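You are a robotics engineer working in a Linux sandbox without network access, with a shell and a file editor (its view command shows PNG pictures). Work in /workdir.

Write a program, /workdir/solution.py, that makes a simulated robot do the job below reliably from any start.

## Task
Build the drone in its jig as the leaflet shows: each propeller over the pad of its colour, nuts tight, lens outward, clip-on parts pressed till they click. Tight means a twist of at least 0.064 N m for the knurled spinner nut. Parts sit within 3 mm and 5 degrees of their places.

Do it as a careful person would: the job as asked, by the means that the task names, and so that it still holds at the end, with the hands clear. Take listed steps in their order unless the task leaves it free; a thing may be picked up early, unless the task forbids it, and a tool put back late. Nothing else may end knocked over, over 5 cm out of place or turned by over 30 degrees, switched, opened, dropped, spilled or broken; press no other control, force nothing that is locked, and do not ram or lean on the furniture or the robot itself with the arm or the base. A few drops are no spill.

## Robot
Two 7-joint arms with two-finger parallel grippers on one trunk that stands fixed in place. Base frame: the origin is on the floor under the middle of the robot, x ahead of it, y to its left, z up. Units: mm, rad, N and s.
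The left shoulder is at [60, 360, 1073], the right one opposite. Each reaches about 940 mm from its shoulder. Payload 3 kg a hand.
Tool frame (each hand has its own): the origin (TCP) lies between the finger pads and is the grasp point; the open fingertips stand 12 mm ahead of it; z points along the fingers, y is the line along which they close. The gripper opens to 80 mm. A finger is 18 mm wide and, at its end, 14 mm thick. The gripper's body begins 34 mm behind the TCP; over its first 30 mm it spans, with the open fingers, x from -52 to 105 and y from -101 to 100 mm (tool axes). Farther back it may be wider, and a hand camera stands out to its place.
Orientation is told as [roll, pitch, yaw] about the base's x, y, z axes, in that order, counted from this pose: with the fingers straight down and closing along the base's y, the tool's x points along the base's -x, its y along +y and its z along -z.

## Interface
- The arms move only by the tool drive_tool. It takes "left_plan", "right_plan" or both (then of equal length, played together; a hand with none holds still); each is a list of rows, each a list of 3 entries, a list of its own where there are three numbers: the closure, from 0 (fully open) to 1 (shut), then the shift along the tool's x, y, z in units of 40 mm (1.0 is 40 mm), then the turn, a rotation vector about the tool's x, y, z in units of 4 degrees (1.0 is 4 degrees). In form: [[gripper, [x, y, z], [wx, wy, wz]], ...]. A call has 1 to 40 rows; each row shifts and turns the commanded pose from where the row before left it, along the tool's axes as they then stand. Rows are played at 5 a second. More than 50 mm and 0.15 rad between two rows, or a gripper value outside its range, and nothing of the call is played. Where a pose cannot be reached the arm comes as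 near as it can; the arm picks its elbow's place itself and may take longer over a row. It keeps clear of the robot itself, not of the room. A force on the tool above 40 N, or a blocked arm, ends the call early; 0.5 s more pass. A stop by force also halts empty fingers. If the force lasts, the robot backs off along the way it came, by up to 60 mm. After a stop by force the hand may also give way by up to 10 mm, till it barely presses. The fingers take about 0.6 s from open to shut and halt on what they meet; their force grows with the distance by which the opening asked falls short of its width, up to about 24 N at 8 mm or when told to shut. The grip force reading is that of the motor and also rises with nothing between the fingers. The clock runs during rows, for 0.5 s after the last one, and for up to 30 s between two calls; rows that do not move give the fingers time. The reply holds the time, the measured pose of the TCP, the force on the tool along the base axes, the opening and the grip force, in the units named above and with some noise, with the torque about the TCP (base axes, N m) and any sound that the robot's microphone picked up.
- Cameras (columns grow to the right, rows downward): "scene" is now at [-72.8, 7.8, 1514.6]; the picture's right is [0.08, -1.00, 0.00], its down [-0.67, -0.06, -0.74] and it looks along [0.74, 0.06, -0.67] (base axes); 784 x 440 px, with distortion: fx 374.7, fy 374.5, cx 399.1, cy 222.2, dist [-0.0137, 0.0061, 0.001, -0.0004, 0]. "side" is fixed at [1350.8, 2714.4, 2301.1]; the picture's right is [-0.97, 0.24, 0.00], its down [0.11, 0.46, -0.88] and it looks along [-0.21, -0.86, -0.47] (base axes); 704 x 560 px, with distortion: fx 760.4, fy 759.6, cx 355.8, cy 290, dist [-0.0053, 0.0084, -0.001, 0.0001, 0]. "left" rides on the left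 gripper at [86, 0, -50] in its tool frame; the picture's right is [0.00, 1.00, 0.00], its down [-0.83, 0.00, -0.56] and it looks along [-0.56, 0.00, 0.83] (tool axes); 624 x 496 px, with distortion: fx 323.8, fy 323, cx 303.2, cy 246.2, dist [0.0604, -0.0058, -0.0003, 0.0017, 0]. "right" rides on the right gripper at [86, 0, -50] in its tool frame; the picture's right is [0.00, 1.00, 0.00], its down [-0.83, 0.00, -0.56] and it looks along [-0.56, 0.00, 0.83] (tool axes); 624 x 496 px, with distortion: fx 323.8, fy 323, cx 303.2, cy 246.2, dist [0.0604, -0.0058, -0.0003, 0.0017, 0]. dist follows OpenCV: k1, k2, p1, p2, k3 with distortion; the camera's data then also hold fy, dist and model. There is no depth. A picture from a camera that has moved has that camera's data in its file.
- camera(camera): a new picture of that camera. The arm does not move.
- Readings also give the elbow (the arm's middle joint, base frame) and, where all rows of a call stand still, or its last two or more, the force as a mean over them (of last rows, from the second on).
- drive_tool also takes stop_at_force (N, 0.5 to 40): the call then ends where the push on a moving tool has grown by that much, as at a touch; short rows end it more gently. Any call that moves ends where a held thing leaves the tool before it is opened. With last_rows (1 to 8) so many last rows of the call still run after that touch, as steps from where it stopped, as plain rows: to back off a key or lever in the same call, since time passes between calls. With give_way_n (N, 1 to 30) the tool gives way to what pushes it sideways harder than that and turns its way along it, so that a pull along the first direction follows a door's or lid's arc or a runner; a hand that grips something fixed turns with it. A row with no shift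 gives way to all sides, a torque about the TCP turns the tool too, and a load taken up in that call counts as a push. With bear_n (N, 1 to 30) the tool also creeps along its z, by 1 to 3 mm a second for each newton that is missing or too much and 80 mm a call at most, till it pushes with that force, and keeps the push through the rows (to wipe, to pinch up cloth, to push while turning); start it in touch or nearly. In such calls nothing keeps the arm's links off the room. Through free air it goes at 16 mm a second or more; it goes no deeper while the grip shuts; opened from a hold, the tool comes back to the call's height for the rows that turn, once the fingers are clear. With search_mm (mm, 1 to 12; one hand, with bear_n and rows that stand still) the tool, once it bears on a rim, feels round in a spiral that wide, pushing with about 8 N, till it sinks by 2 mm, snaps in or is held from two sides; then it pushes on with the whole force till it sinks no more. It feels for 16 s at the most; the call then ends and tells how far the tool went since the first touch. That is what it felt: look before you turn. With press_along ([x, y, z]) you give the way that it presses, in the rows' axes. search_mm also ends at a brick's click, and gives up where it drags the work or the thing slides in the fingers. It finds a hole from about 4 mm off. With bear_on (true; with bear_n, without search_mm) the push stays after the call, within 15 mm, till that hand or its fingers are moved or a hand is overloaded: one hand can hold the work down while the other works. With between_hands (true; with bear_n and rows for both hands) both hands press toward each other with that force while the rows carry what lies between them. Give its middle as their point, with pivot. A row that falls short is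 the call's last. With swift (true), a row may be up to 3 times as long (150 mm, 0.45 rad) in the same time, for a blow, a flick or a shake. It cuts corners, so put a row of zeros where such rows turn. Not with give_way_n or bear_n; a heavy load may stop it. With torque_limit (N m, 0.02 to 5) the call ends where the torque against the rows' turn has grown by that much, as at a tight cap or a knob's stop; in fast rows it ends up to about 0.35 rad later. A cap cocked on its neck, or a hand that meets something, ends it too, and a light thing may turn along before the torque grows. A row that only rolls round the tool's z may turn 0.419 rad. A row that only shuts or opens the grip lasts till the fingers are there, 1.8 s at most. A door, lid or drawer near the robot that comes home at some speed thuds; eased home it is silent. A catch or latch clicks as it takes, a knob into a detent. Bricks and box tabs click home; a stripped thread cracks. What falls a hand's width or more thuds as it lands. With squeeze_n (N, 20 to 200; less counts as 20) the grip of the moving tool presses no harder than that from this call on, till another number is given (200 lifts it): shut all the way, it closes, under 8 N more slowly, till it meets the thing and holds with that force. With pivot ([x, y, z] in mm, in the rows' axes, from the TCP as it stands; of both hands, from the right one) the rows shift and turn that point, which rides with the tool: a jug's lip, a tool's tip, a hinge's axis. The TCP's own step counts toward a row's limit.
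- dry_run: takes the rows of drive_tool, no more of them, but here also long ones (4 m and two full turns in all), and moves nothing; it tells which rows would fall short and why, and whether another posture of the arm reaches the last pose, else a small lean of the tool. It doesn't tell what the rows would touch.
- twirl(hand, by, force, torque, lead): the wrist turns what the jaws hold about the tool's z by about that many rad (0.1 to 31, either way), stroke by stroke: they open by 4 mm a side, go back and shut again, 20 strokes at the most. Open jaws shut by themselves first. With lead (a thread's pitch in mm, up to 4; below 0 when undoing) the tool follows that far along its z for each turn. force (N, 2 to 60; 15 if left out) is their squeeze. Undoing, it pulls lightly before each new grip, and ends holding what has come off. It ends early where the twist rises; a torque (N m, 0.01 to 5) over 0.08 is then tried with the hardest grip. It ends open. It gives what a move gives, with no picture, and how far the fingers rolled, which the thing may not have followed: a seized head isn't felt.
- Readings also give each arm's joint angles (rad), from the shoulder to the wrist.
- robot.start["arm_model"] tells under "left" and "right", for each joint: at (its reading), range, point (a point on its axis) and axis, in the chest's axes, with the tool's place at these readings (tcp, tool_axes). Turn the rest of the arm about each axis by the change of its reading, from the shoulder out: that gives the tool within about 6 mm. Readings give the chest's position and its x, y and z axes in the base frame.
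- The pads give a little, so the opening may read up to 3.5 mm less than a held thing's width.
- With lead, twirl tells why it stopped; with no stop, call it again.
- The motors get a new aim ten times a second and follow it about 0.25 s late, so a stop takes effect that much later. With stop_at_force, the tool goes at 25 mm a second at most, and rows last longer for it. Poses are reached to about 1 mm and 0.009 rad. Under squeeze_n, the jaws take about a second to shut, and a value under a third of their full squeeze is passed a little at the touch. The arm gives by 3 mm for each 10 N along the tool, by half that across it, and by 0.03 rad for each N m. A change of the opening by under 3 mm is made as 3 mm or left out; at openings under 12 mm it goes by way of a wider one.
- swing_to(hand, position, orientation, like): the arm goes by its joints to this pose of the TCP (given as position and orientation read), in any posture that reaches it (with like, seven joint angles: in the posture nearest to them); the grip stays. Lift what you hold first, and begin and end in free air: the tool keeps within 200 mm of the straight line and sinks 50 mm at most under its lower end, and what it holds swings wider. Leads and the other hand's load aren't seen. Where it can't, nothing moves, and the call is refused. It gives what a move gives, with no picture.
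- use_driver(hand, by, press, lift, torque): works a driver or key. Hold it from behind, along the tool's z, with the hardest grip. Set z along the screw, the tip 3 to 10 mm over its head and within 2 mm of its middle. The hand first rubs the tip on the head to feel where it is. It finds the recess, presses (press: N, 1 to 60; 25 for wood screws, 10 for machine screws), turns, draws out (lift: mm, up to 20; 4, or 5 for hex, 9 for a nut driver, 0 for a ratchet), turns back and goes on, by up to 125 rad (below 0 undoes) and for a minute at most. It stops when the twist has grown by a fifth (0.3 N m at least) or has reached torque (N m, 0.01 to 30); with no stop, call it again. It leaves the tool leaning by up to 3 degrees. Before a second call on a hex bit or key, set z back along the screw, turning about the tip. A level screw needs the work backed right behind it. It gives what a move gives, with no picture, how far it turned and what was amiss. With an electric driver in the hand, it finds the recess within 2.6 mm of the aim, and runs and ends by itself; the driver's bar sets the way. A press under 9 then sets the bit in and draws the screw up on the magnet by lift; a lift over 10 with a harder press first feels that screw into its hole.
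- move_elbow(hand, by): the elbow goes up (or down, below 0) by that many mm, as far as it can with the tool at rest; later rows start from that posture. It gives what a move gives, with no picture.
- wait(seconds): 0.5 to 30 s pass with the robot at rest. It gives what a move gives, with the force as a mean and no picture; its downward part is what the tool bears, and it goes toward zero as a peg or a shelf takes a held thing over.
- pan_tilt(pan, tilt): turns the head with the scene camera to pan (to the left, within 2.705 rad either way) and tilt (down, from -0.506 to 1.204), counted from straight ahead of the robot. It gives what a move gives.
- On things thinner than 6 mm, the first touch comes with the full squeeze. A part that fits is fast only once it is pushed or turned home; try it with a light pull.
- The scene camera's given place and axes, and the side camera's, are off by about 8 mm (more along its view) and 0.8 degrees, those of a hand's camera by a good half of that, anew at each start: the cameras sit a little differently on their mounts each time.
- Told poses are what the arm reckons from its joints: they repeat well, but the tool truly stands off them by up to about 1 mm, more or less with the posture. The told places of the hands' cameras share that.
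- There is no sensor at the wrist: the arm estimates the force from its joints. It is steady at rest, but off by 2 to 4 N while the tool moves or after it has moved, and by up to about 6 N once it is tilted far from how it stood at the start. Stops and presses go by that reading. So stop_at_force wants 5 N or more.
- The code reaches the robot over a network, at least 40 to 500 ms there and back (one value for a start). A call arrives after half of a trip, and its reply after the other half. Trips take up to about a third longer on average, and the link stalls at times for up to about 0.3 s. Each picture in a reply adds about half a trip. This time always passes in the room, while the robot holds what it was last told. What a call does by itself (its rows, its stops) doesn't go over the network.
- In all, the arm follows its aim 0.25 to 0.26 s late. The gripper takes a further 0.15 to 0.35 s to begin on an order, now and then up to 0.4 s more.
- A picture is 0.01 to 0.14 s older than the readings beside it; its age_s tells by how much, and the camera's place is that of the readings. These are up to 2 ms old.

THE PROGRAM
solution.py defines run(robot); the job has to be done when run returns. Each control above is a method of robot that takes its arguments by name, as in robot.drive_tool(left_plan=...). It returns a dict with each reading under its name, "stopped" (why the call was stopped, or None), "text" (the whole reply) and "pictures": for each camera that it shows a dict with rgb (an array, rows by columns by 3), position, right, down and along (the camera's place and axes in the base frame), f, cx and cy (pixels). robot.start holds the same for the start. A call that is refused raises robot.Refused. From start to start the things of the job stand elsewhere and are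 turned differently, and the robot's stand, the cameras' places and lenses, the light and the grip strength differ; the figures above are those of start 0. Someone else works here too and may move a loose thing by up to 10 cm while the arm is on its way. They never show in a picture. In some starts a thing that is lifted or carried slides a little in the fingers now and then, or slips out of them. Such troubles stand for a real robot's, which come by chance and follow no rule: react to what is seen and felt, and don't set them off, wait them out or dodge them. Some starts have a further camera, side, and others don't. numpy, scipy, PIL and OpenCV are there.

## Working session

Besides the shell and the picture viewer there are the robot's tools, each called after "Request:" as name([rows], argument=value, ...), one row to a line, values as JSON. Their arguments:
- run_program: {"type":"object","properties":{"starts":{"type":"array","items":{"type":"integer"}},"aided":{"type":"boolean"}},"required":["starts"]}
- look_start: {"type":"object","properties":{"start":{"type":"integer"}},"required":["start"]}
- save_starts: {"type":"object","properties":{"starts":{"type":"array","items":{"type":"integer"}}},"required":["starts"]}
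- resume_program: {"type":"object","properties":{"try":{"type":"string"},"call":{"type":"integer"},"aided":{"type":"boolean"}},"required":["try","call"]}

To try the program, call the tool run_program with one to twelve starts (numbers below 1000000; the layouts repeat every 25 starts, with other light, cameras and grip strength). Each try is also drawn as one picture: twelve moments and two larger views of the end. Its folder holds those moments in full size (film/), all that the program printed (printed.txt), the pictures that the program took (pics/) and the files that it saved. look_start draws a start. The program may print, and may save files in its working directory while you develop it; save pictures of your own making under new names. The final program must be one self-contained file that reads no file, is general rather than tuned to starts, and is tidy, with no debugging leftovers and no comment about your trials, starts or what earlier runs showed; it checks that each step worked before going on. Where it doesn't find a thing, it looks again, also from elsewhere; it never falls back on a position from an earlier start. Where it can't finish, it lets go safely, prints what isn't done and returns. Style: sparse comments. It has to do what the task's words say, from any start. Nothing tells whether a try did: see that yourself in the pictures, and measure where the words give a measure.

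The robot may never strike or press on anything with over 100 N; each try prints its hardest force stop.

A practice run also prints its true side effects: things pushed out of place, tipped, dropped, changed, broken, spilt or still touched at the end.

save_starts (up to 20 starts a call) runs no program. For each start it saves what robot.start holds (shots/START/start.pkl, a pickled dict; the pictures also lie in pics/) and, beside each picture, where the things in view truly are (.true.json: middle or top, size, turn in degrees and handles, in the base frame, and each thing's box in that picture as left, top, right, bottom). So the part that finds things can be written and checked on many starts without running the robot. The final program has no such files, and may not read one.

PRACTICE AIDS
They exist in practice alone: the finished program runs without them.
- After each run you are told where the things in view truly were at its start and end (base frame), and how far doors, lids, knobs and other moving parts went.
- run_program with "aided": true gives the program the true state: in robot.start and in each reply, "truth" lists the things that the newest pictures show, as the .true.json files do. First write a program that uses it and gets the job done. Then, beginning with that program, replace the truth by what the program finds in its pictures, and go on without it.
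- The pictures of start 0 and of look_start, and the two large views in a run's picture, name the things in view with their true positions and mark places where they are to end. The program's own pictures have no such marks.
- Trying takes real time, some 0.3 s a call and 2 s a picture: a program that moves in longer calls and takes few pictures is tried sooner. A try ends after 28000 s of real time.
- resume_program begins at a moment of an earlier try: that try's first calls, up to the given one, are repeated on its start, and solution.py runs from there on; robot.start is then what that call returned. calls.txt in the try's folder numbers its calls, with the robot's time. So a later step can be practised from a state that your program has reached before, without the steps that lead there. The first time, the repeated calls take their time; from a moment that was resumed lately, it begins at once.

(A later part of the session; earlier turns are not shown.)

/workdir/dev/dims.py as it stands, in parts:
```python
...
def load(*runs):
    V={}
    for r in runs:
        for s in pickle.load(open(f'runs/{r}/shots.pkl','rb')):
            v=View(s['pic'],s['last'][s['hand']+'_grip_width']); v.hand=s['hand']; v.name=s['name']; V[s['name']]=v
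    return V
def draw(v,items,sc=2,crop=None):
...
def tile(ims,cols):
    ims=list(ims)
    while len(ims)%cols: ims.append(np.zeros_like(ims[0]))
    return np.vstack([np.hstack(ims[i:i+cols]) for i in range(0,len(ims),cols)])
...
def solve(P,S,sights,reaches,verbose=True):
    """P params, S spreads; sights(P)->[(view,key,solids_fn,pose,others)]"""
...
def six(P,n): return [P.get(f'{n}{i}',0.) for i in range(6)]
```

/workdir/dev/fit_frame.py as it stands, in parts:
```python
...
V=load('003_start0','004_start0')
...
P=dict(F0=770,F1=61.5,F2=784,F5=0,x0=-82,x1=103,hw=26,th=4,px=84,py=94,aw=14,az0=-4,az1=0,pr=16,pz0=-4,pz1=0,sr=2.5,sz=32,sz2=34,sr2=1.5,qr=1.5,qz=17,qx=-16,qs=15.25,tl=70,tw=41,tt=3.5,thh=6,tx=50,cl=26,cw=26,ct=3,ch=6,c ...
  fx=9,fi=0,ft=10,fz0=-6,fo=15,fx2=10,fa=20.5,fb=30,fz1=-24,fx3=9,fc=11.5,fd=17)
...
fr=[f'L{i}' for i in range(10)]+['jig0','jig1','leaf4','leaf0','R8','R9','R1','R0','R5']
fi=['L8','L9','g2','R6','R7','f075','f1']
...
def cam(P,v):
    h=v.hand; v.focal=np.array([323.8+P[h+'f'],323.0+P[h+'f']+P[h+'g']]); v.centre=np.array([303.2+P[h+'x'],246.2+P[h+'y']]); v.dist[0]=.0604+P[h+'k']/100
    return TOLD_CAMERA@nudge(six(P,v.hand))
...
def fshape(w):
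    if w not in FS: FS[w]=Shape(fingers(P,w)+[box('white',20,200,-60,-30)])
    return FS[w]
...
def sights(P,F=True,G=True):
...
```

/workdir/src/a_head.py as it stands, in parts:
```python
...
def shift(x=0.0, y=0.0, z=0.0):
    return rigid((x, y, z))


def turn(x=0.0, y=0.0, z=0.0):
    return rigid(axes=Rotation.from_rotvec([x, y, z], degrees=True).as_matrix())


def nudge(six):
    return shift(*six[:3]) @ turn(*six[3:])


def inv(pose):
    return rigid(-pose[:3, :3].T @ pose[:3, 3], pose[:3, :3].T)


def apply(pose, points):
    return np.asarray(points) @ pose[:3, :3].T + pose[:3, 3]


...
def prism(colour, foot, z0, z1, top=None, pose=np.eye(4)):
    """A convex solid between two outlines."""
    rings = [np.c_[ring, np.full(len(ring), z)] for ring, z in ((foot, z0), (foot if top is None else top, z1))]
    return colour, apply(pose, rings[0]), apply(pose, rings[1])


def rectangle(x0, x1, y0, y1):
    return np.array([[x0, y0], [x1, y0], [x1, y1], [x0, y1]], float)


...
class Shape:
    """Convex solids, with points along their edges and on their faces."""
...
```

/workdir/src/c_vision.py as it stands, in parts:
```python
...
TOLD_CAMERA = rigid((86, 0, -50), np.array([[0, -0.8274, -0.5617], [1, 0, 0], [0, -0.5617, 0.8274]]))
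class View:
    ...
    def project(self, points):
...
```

View /workdir/v/a.png

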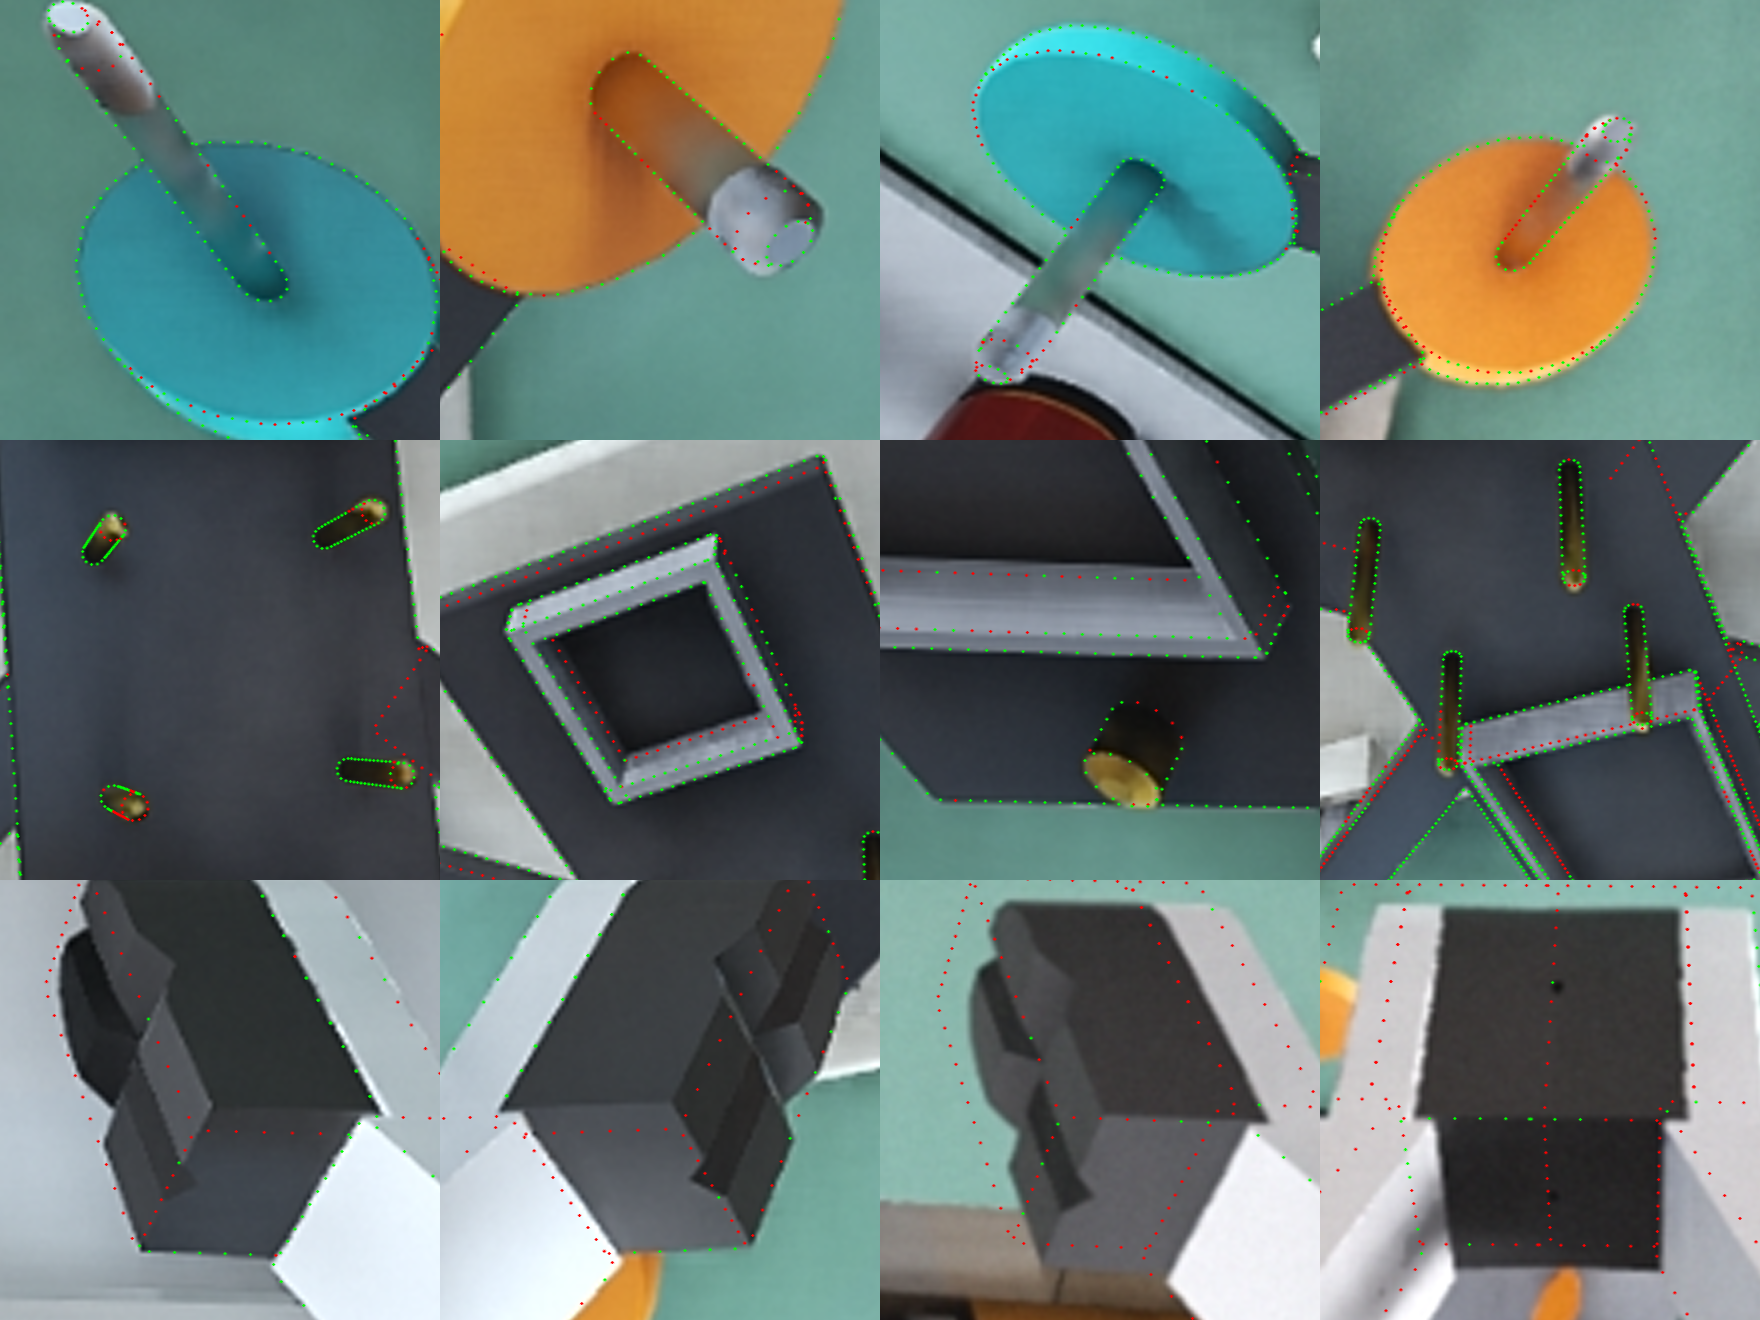

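```bash
cd /workdir; cat > dev/fit_fing.py <<'EOF'
exec(open('dev/fit_frame.py').read())
P.update(pickle.load(open('dev/P_frame4.pkl','rb')))
XZ=np.array([[1,0,0,0],[0,0,1,0],[0,1,0,0],[0,0,0,1.]])
def fingers(P,w):
    out=[]
    o=np.array([(P['fx'],P['fz0']),(P['fx'],P['fz2']),(P['fx4'],12),(-P['fx4'],12),(-P['fx'],P['fz2']),(-P['fx'],P['fz0'])])
    for s in (1,-1):
        m=np.diag([1,s,1,1.])@shift(y=w/2)
        out+=[prism('pad',o,P['fi'],P['ft'],pose=m@XZ),prism('white',o,P['ft'],P['fo'],pose=m@XZ),
              prism('white',rectangle(-P['fx2'],P['fx2'],P['fa'],P['fb']),P['fz1'],P['fz0'],rectangle(-P['fx'],P['fx'],P['fc'],P['fd']),pose=m)]
    return out
P.update(fx=8.7,fz0=-4.9,fz2=8,fx4=6,fi=0,ft=9.5,fo=14.5,fa=19,fb=28,fz1=-23,fc=8.5,fd=16,fx2=10)
FD={k:1.5 for k in ('fx','fz0','fz2','fx4','fi','ft','fo','fa','fb','fc','fd','fx2')}
fi[:]=['L8','L9','g2','L7']
solve(P,FD,lambda P:sights(P,F=False),(6,4,3,2))
fi[:]=['R6','R7','f075','f1']
P.update(right0=4.5,right1=1,right2=1,right3=0.3,right4=-.3,right5=-.3)
solve(P,dict(right0=4,right1=4,right2=4),lambda P:sights(P,F=False),(14,10,6,4,3))
fi[:]=['L8','L9','g2','L7','R6','R7','f075','f1']
M={f'{n}{i}':(5 if i<3 else .6) for n in ('left','right') for i in range(6)}
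PV={f'{n}_{i}':(.3 if i<3 else .03) for n in fr for i in range(6)}
for k in PV:P[k]=0.
D={k:2 for k in P if k[0] not in 'FLRjf' and not k.startswith(('le','ri'))}
S={**M,**FD,**D,'F0':3,'F1':3,'F2':3,'F5':1}
solve(P,{**S,**PV},sights,(5,4,3,2,2),False)
print({k:round(float(P[k]),2) for k in S})
for n in fr[-5:]: print(n,np.round(six(P,n+'_'),2))
pickle.dump(P,open('dev/P_frame5.pkl','wb'))
ims=[]
for n,y in (('g2',45),('L9',-45),('R7',45),('f1',0)):
    v=V[n];c=inv(cam(P,v));ims.append(draw(v,[(Shape(fingers(P,v.opening)),c,[])],3,(v.project(apply(c,np.array([0,y,0.]))),65)))
cv2.imwrite('v/a.png',tile(ims,4))
EOF
python3 dev/fit_fing.py
```

```text
n 1140 inl 0.561 med 0.459
fx=8.66(0.11), fz0=-4.87(0.06), fz2=9.81(0.34), fx4=6.51(0.15), fi=0.01(0.06), ft=9.37(0.09), fo=13.83(0.13), fa=18.90(0.95), fb=27.39(0.97), fc=8.02(0.11), fd=15.10(0.30), fx2=9.18(0.91)
n 1153 inl 0.568 med 0.504
right0=4.33(0.04), right1=1.21(0.05), right2=1.78(0.09)
{'left0': 2.54, 'left1': -2.18, 'left2': 3.53, 'left3': 0.15, 'left4': -0.06, 'left5': 0.32, 'right0': 4.6, 'right1': 1.58, 'right2': 1.0, 'right3': 0.35, 'right4': -0.43, 'right5': -0.3, 'fx': 8.63, 'fz0': -5.38, 'fz2': 9.62, 'fx4': 5.8, 'fi': -0.1, 'ft': 9.33, 'fo': 14.31, 'fa': 18.29, 'fb': 26.28, 'fc': 8.14, 'fd': 15.54, 'fx2': 9.54, 'x0': -81.47, 'x1': 105.29, 'hw': 26.74, 'th': 2.86, 'px': 84.63, 'py': 94.6, 'aw': 13.72, 'az0': -4.1, 'az1': -0.52, 'pr': 17.37, 'pz0': -5.25, 'pz1': 0.2, 'sr': 2.4, 'sz': 33.61, 'sz2': 36.22, 'sr2': 1.48, 'qr': 1.45, 'qz': 21.69, 'qx': -15.93, 'qs': 15.19, 'tl': 67.86, 'tw': 40.96, 'tt': 1.67, 'thh': 8.39, 'tx': 49.84, 'cl': 26.05, 'cw': 26.02, 'ct': 2.2, 'ch': 5.43, 'cx': -65.74, 'ar': 3.01, 'ah': 7.86, 'ax': 96.66, 'F0': 769.29, 'F1': 61.38, 'F2': 783.35, 'F5': -0.1}
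R8 [ 0.41  0.89 -0.53 -0.02  0.01 -0.01]
R9 [-0.11  0.81 -0.69 -0.01 -0.01 -0.01]
R1 [-0.02 -0.09  0.06  0.   -0.   -0.  ]
R0 [-0.2  -0.38  0.19  0.02  0.    0.02]
R5 [-0.04 -0.04 -0.19  0.01 -0.   -0.  ]
```

View /workdir/v/a.png

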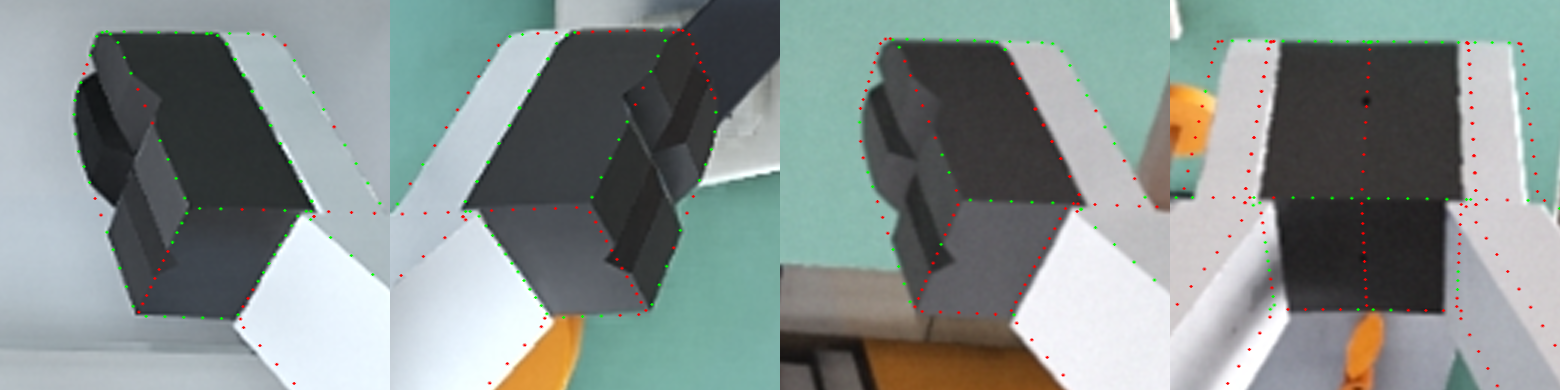

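```bash
cd /workdir
cat > dev/t5.py <<'EOF'
exec(open('dev/fit_frame.py').read())
P.update(pickle.load(open('dev/P_frame5.pkl','rb')))
ims=[]
for n,pt,r in (('leaf3',(896,-116,767),60),('R3',(896,-116,767),45),('part1',(896,-116,767),70),('R6',(896,-116,767),65),('R2',(900,-190,762),50),('g2',(905,-268,780),45),('g2',(820,-197,752),40),('g2',(689,-273,758),30),('part0',(689,-273,758),50),('g2',(737,-132,757),30),('prop1',(682,285,758),40),('P3',(613,294,758),40),('P3',(626,395,760),50),('P1',(626,395,760),50),('prop1',(696,386,760),50)):
    v=V[n];c=v.project(apply(inv(v.tool@cam(P,v)),np.array(pt,float)))
    im=cv2.getRectSubPix(v.rgb[:,:,::-1].copy(),(2*r,2*r),tuple(c.tolist()))
    im=cv2.rotate(cv2.resize(im,(340,340),interpolation=cv2.INTER_CUBIC),cv2.ROTATE_180);cv2.putText(im,n,(4,14),0,.5,(0,0,255));ims.append(im)
cv2.imwrite('v/a.png',tile(ims,5))
EOF
python3 dev/t5.py
```

```text
(no output)
```

View /workdir/v/a.png

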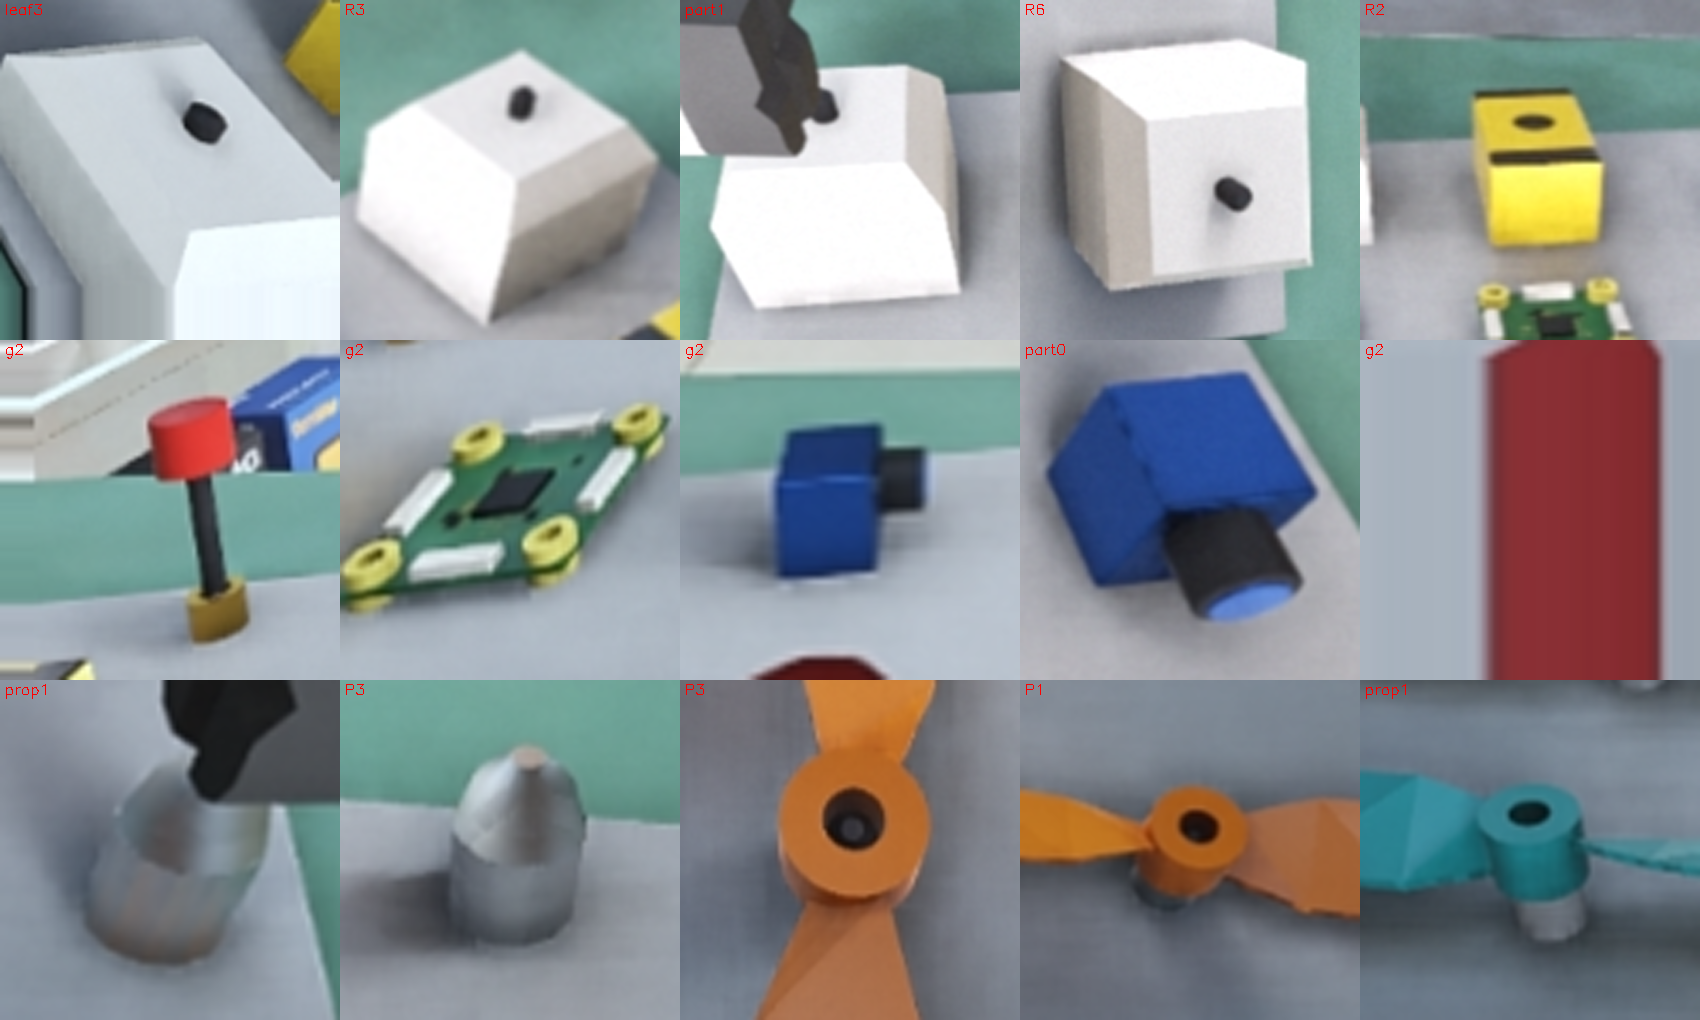

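```bash
cd /workdir; cat > dev/fit_parts.py <<'EOF'
src=open('dev/fit_fing.py').read(); exec(src[:src.index('P.update(fx=8.7')])
P.update(pickle.load(open('dev/P_frame5.pkl','rb')))
CP=dict(P)
def motor(P): return [rod('black',P['r0'],0,P['h0']),rod('red',P['r'],P['h0'],P['h']),rod('hole',P['hr'],P['h'],P['h']+.05)]
def board(P):
    o=[box('pcb',P['w'],P['w'],P['z0'],P['z1']),box('black',P['cw'],P['cw'],P['z1'],P['cz'])]
    for a in range(0,360,90):
        o+=[rod('grom',P['gr'],0,P['h'],(15.25,15.25),pose=turn(z=a)),rod('hole',P['hr'],P['h'],P['h']+.05,(15.25,15.25),pose=turn(z=a)),box('white',P['kw'],P['kl'],P['z1'],P['kz'],(P['kx'],0),turn(z=a))]
    return o
def camera(P): return [box('blue',P['l'],P['w'],0,P['h']),rod('black',P['r'],P['l']/2,P['e'],pose=shift(z=P['z'])@turn(y=-90))]
def canopy(P):
    f=rectangle(-P['l']/2,P['l']/2,-P['w']/2,P['w']/2)
    return [prism('white',f,0,P['h0']),prism('white',f,P['h0'],P['h'],rectangle(P['x0'],P['x1'],-P['tw'],P['tw'])),rod('black',P['r'],P['h'],P['sh'],(P['sx'],0))]
def battery(P): return [box('yellow',P['l'],P['w'],0,P['h']),rod('black',P['r'],P['h'],P['h']+.05)]+[box('black',P['b'],P['w'],P['h'],P['h']+.05,(s*(P['l']-P['b'])/2,0)) for s in (1,-1)]
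def antenna(P): return [rod('brass',P['r0'],0,P['h0']),rod('black',P['r1'],P['h0'],P['h1']),rod('red',P['r2'],P['h1'],P['h'])]
def puck(P): return [rod('black',P['r'],0,P['h'])]
def nut(P): return [rod('steel',P['r'],0,P['h0']),rod('steel',P['r'],P['h0'],P['h1'],tip=P['r1']),rod('steel',P['r1'],P['h1'],P['h'],tip=P['r2'])]
def prop(P,sg):
    o=[rod('c',P['r'],0,P['h']),rod('hole',P['hr'],P['h'],P['h']+.05)]
    ys=[6,P['y1'],P['y2'],P['y3'],P['y4']]
    for a in (0,180):
        for i in range(4):
            ring=[]
            for j in (i,i+1):
                c,d=P[f'c{j}'],P[f'd{j}']*sg
                ring.append(apply(turn(z=a),np.array([(-c,ys[j],P['z']-d-.4),(c,ys[j],P['z']+d-.4),(c,ys[j],P['z']+d+.4),(-c,ys[j],P['z']-d+.4)])))
            o.append(('c',*ring))
    return o
PD=dict(r=6.5,h=9,hr=2.8,z=5,y1=18,y2=34,y3=52,y4=63.5,c0=3,c1=7,c2=8.5,c3=6.5,c4=2.5,d0=1.5,d1=3,d2=2.8,d3=1.7,d4=.5)
RV=[f'R{i}' for i in range(8)]+['part0','part1','part2'];LV=['P0','P1','P2','P3','prop0','prop1']
def on(x,y): return (780+x*np.cos(.12)-y*np.sin(.12),-190+x*np.sin(.12)+y*np.cos(.12))
J={'motor':(motor,dict(r0=13.5,h0=4,r=14,h=19,hr=3),[(672,-139),(680,-204),(737,-132),(745,-196)],7,748,RV),
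'board':(board,dict(w=39,z0=3,z1=4.6,cw=10,cz=6,gr=4,h=8,hr=2,kw=4.5,kl=14,kz=7.5,kx=16),[(811,-123),(820,-197)],7,748,RV),
'camera':(camera,dict(l=19,w=19,h=21,r=6,e=19.5,z=13),[(694,-272.4)],7,748,RV),
'canopy':(canopy,dict(l=47,w=47,h0=22,h=32,x0=-12,x1=20,tw=17,r=2.5,sh=39,sx=4),[(896,-116)],7,748,RV+['L9','L8']),
'battery':(battery,dict(l=62,w=34,h=26,r=6,b=8),[(904,-188)],7,748,RV+['g0']),
'antenna':(antenna,dict(r0=5.5,h0=12,r1=2.5,h1=50,r2=8,h=64),[(908,-248)],7,748,RV+['g0','g2']),
'puck':(puck,dict(r=13,h=12),[(759,-266)],7,748,RV+['g0','g2']),
'nut':(nut,dict(r=8,h0=12,h1=17,r1=5.5,h=21,r2=1.8),[(613,294),(682,285),(751,275),(821,266)],-8,748,LV),
'propO':(lambda P:prop(P,1),PD,[(626,395),(834,367)],-8,756,LV),
'propT':(lambda P:prop(P,-1),PD,[(696,386),(765,376)],-8,756,LV)}
ims=[]
for name in sys.argv[1:]:
    fn,D,at,yaw,z,views=J[name];Q=dict(D);Q['Z']=z
    for i,a in enumerate(at):Q.update({f'X{i}':a[0],f'Y{i}':a[1],f'A{i}':yaw})
    def sg(Q):
        out=[]
        for n in views:
            v=V[n];c=cam(CP,v);T=inv(v.tool@nudge([Q.get(f'{n}_{j}',0) for j in range(3)]+[0,0,0])@c)
            for i in range(len(at)): out.append((v,0,fn,T@shift(Q[f'X{i}'],Q[f'Y{i}'],Q['Z'])@turn(z=Q[f'A{i}']),lambda v=v,c=c:[(fshape(v.opening),inv(c))]))
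        return out
    S={k:4 for k in Q if k[0] in 'XYA'}
    solve(Q,S,sg,(12,8,5),False)
    PV={f'{n}_{j}':.3 for n in views for j in range(3)};Q.update({k:0. for k in PV})
    solve(Q,{**S,**{k:2 for k in D},'Z':.5},sg,(7,5,4,3),False)
    solve(Q,{**S,**{k:2 for k in D},'Z':.5,**PV},sg,(3,2,2),False)
    print(name,{k:round(float(x),1) for k,x in Q.items() if k not in PV})
    sh=Shape(fn(Q));L=sg(Q)
    for n in (('R4','R6' if at[0][0]>750 else 'R7') if views[0]=='R0' else ('P1','P3')):
        s=L[views.index(n)*len(at)];v=V[n];r={'propO':120,'propT':120,'battery':80,'canopy':60,'antenna':60}.get(name,40)
        ims.append(cv2.resize(draw(v,[(sh,s[3],s[4]())],4,(v.project(apply(s[3],np.array([0,0,25 if name=='antenna' else 10.]))),r)),(320,320),interpolation=cv2.INTER_AREA))
cv2.imwrite('v/a.png',tile(ims,5))
EOF
python3 dev/fit_parts.py motor board camera canopy battery antenna puck nut propO propT
```

```text
motor {'r0': 13.5, 'h0': 0.1, 'r': 13.6, 'h': 18.7, 'hr': 2.7, 'Z': 748.7, 'X0': 671.9, 'Y0': -138.2, 'A0': 8.5, 'X1': 679.5, 'Y1': -202.6, 'A1': 5.6, 'X2': 736.4, 'Y2': -130.6, 'A2': 9.1, 'X3': 744.0, 'Y3': -195.0, 'A3': 9.0}
board {'w': 37.9, 'z0': 4.7, 'z1': 4.8, 'cw': 10.2, 'cz': 5.1, 'gr': 4.1, 'h': 7.7, 'hr': 1.7, 'kw': 4.1, 'kl': 14.0, 'kz': 7.1, 'kx': 16.9, 'Z': 748.6, 'X0': 810.7, 'Y0': -121.7, 'A0': 6.8, 'X1': 819.5, 'Y1': -196.2, 'A1': 6.7}
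camera {'l': 18.3, 'w': 18.3, 'h': 20.4, 'r': 5.8, 'e': 18.4, 'z': 13.4, 'Z': 748.3, 'X0': 692.8, 'Y0': -271.5, 'A0': 6.8}
canopy {'l': 47.1, 'w': 47.5, 'h0': 24.3, 'h': 31.5, 'x0': -17.0, 'x1': 19.4, 'tw': 18.1, 'r': 1.0, 'sh': 39.0, 'sx': 2.6, 'Z': 748.8, 'X0': 895.2, 'Y0': -114.8, 'A0': 6.9}
battery {'l': 59.7, 'w': 33.2, 'h': 26.3, 'r': 6.3, 'b': 8.7, 'Z': 749.5, 'X0': 904.1, 'Y0': -191.2, 'A0': 6.7}
antenna {'r0': 3.6, 'h0': 13.6, 'r1': 2.8, 'h1': 51.3, 'r2': 6.2, 'h': 63.1, 'Z': 748.1, 'X0': 902.9, 'Y0': -254.1, 'A0': 7.4}
puck {'r': 12.9, 'h': 11.7, 'Z': 748.2, 'X0': 767.5, 'Y0': -264.7, 'A0': 7.9}
nut {'r': 7.9, 'h0': 12.1, 'h1': 15.6, 'r1': 6.7, 'h': 20.9, 'r2': 2.0, 'Z': 749.3, 'X0': 612.2, 'Y0': 293.4, 'A0': -8.5, 'X1': 681.4, 'Y1': 283.9, 'A1': -9.2, 'X2': 750.6, 'Y2': 274.4, 'A2': -7.6, 'X3': 819.8, 'Y3': 264.9, 'A3': -8.6}
propO {'r': 7.0, 'h': 9.8, 'hr': 2.9, 'z': 5.3, 'y1': 17.9, 'y2': 35.9, 'y3': 54.8, 'y4': 63.3, 'c0': 3.6, 'c1': 7.6, 'c2': 8.6, 'c3': 6.1, 'c4': 2.0, 'd0': -2.8, 'd1': -3.4, 'd2': -2.6, 'd3': -1.4, 'd4': -0.5, 'Z': 756.7, 'X0': 625.9, 'Y0': 394.2, 'A0': -7.8, 'X1': 833.4, 'Y1': 365.7, 'A1': -7.8}
propT {'r': 7.0, 'h': 9.4, 'hr': 2.9, 'z': 5.1, 'y1': 18.0, 'y2': 35.9, 'y3': 54.5, 'y4': 63.3, 'c0': 3.6, 'c1': 7.6, 'c2': 8.6, 'c3': 6.1, 'c4': 2.1, 'd0': -2.9, 'd1': -3.4, 'd2': -2.6, 'd3': -1.3, 'd4': -0.4, 'Z': 756.9, 'X0': 695.1, 'Y0': 384.7, 'A0': -7.8, 'X1': 764.3, 'Y1': 375.3, 'A1': -7.8}
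```

View /workdir/v/a.png

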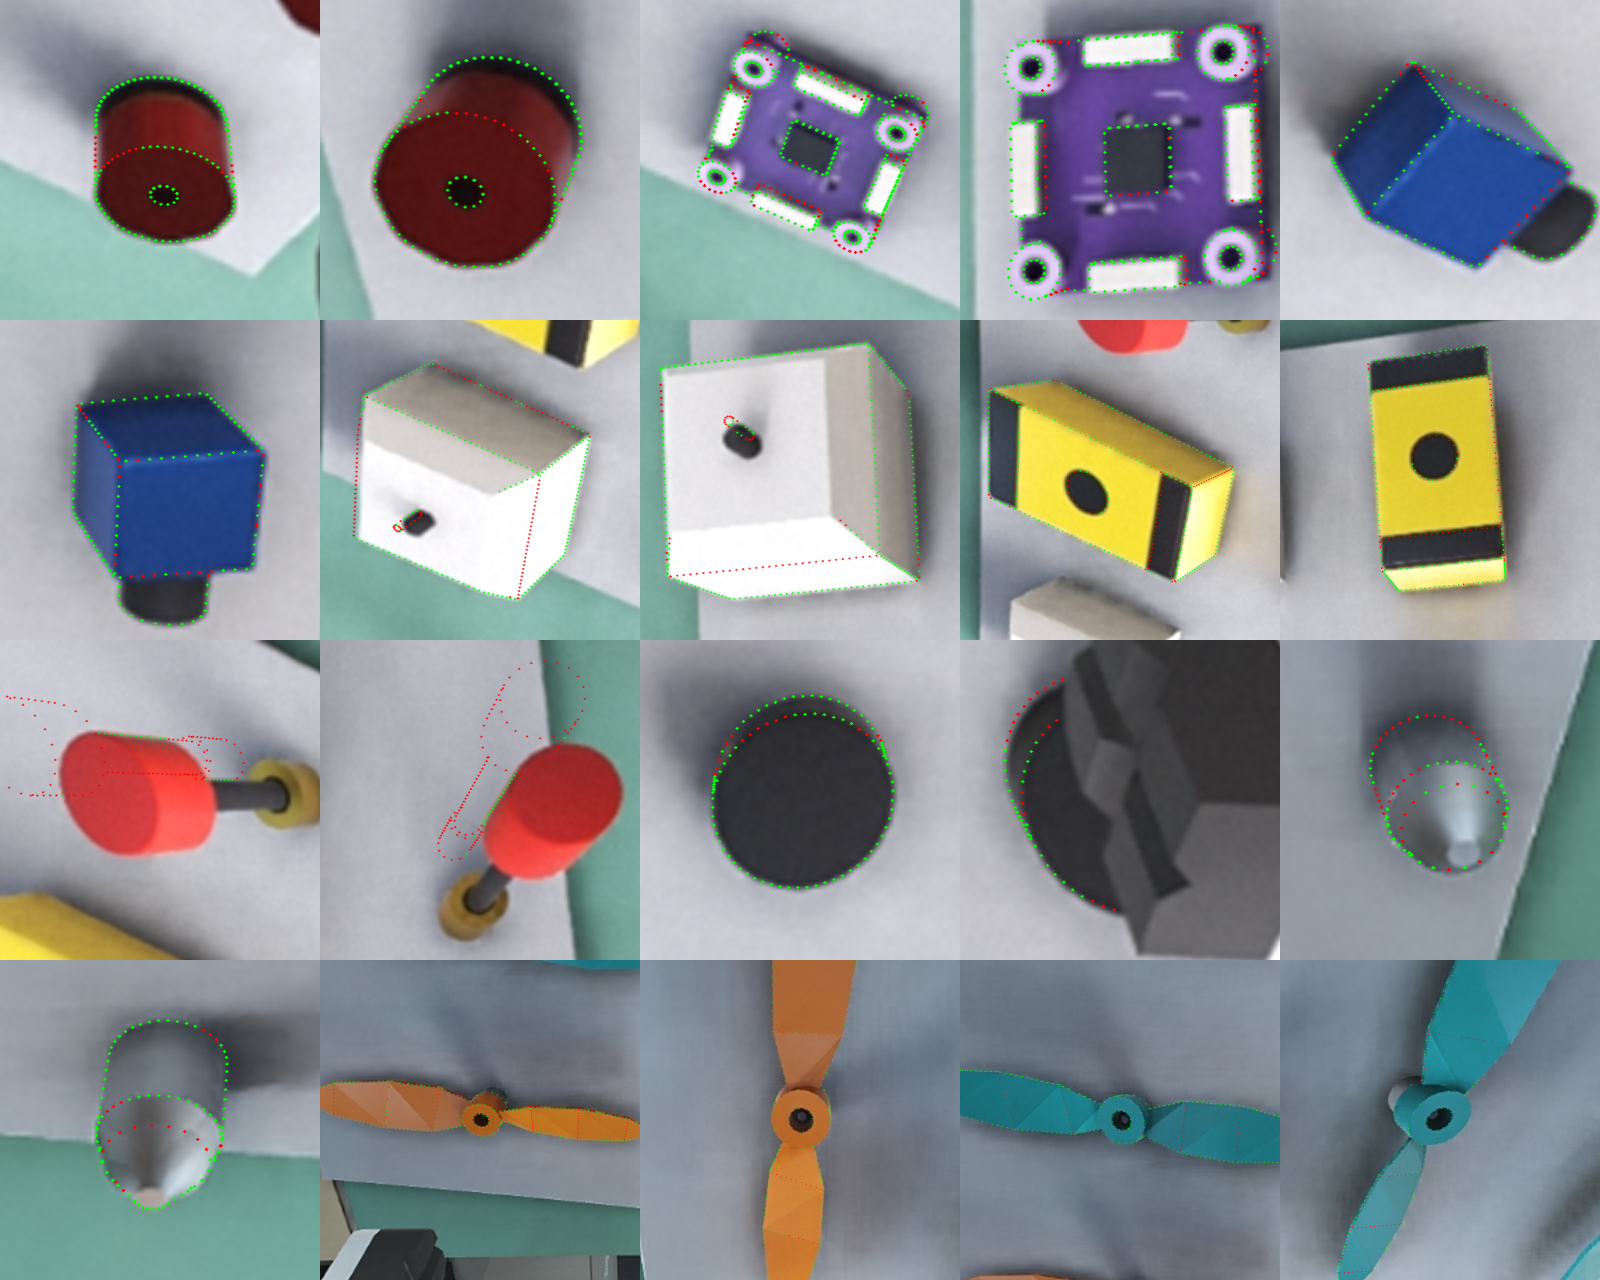

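```bash
cd /workdir; python3 - <<'EOF'
s=open('dev/fit_parts.py').read()
s=s.replace("h0=22,h=32,x0=-12,x1=20,tw=17,r=2.5,sh=39,sx=4),[(896,-116)]","h0=24.3,h=32,x0=-9,x1=19.5,tw=18,r=2.5,sh=38.5,sx=2),[(895.2,-114.8)]")
s=s.replace("[(908,-248)]","[ANT]").replace("h0=12,r1=2.5,h1=50,r2=8,h=64","h0=12,r1=2.5,h1=46,r2=8,h=60")
s=s.replace("RV=[f","""import geo
def pic(n):
    v=V[n];T=v.tool@cam(CP,v);return dict(position=T[:3,3],right=T[:3,0],down=T[:3,1],along=T[:3,2],f=323.8,fy=323.,cx=303.2,cy=246.2,dist=v.dist)
def uv(x,y): return (623-x%624,495-y%496)
ANT=geo.tri([pic('R5'),pic('R6')],[uv(1448,929),uv(170,1341)]);print(ANT,geo.tri([pic('R5'),pic('R6'),pic('L8')],[uv(1688,923),uv(463,1335),uv(94,943)]))
RV=[f""").replace("src=open","import sys;sys.path.insert(0,'dev');src=open")
s=s.replace("dict(r0=13.5,h0=4,r=14,h=19,hr=3),[(672,-139),(680,-204),(737,-132),(745,-196)]","dict(r0=13.5,h0=4,r=13.8,h=18.8,hr=3),[(671.9,-138.2),(679.5,-202.6),(736.4,-130.6),(744,-195)]")
s=s.replace("(12,8,5)","(4,3)").replace("(7,5,4,3)","(4,3,3)")
open('dev/fit_parts.py','w').write(s)
EOF
python3 dev/fit_parts.py motor canopy antenna
```

```text
[ 887.64606939 -257.73738348  810.87963966] [ 894.6873804  -115.77634854  786.45082607]
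motor {'r0': 13.5, 'h0': 0.1, 'r': 13.6, 'h': 18.7, 'hr': 2.7, 'Z': 748.7, 'X0': 671.9, 'Y0': -138.2, 'A0': 8.9, 'X1': 679.5, 'Y1': -202.6, 'A1': 7.2, 'X2': 736.4, 'Y2': -130.6, 'A2': 9.3, 'X3': 744.0, 'Y3': -195.0, 'A3': 6.2}
canopy {'l': 47.1, 'w': 47.4, 'h0': 24.5, 'h': 33.0, 'x0': -12.1, 'x1': 17.0, 'tw': 16.7, 'r': 2.9, 'sh': 36.7, 'sx': 0.2, 'Z': 748.8, 'X0': 895.2, 'Y0': -114.8, 'A0': 6.9}
antenna {'r0': 5.9, 'h0': 11.8, 'r1': 2.4, 'h1': 49.8, 'r2': 7.9, 'h': 61.4, 'Z': 748.6, 'X0': 886.7, 'Y0': -256.6, 'A0': 8.7}
```

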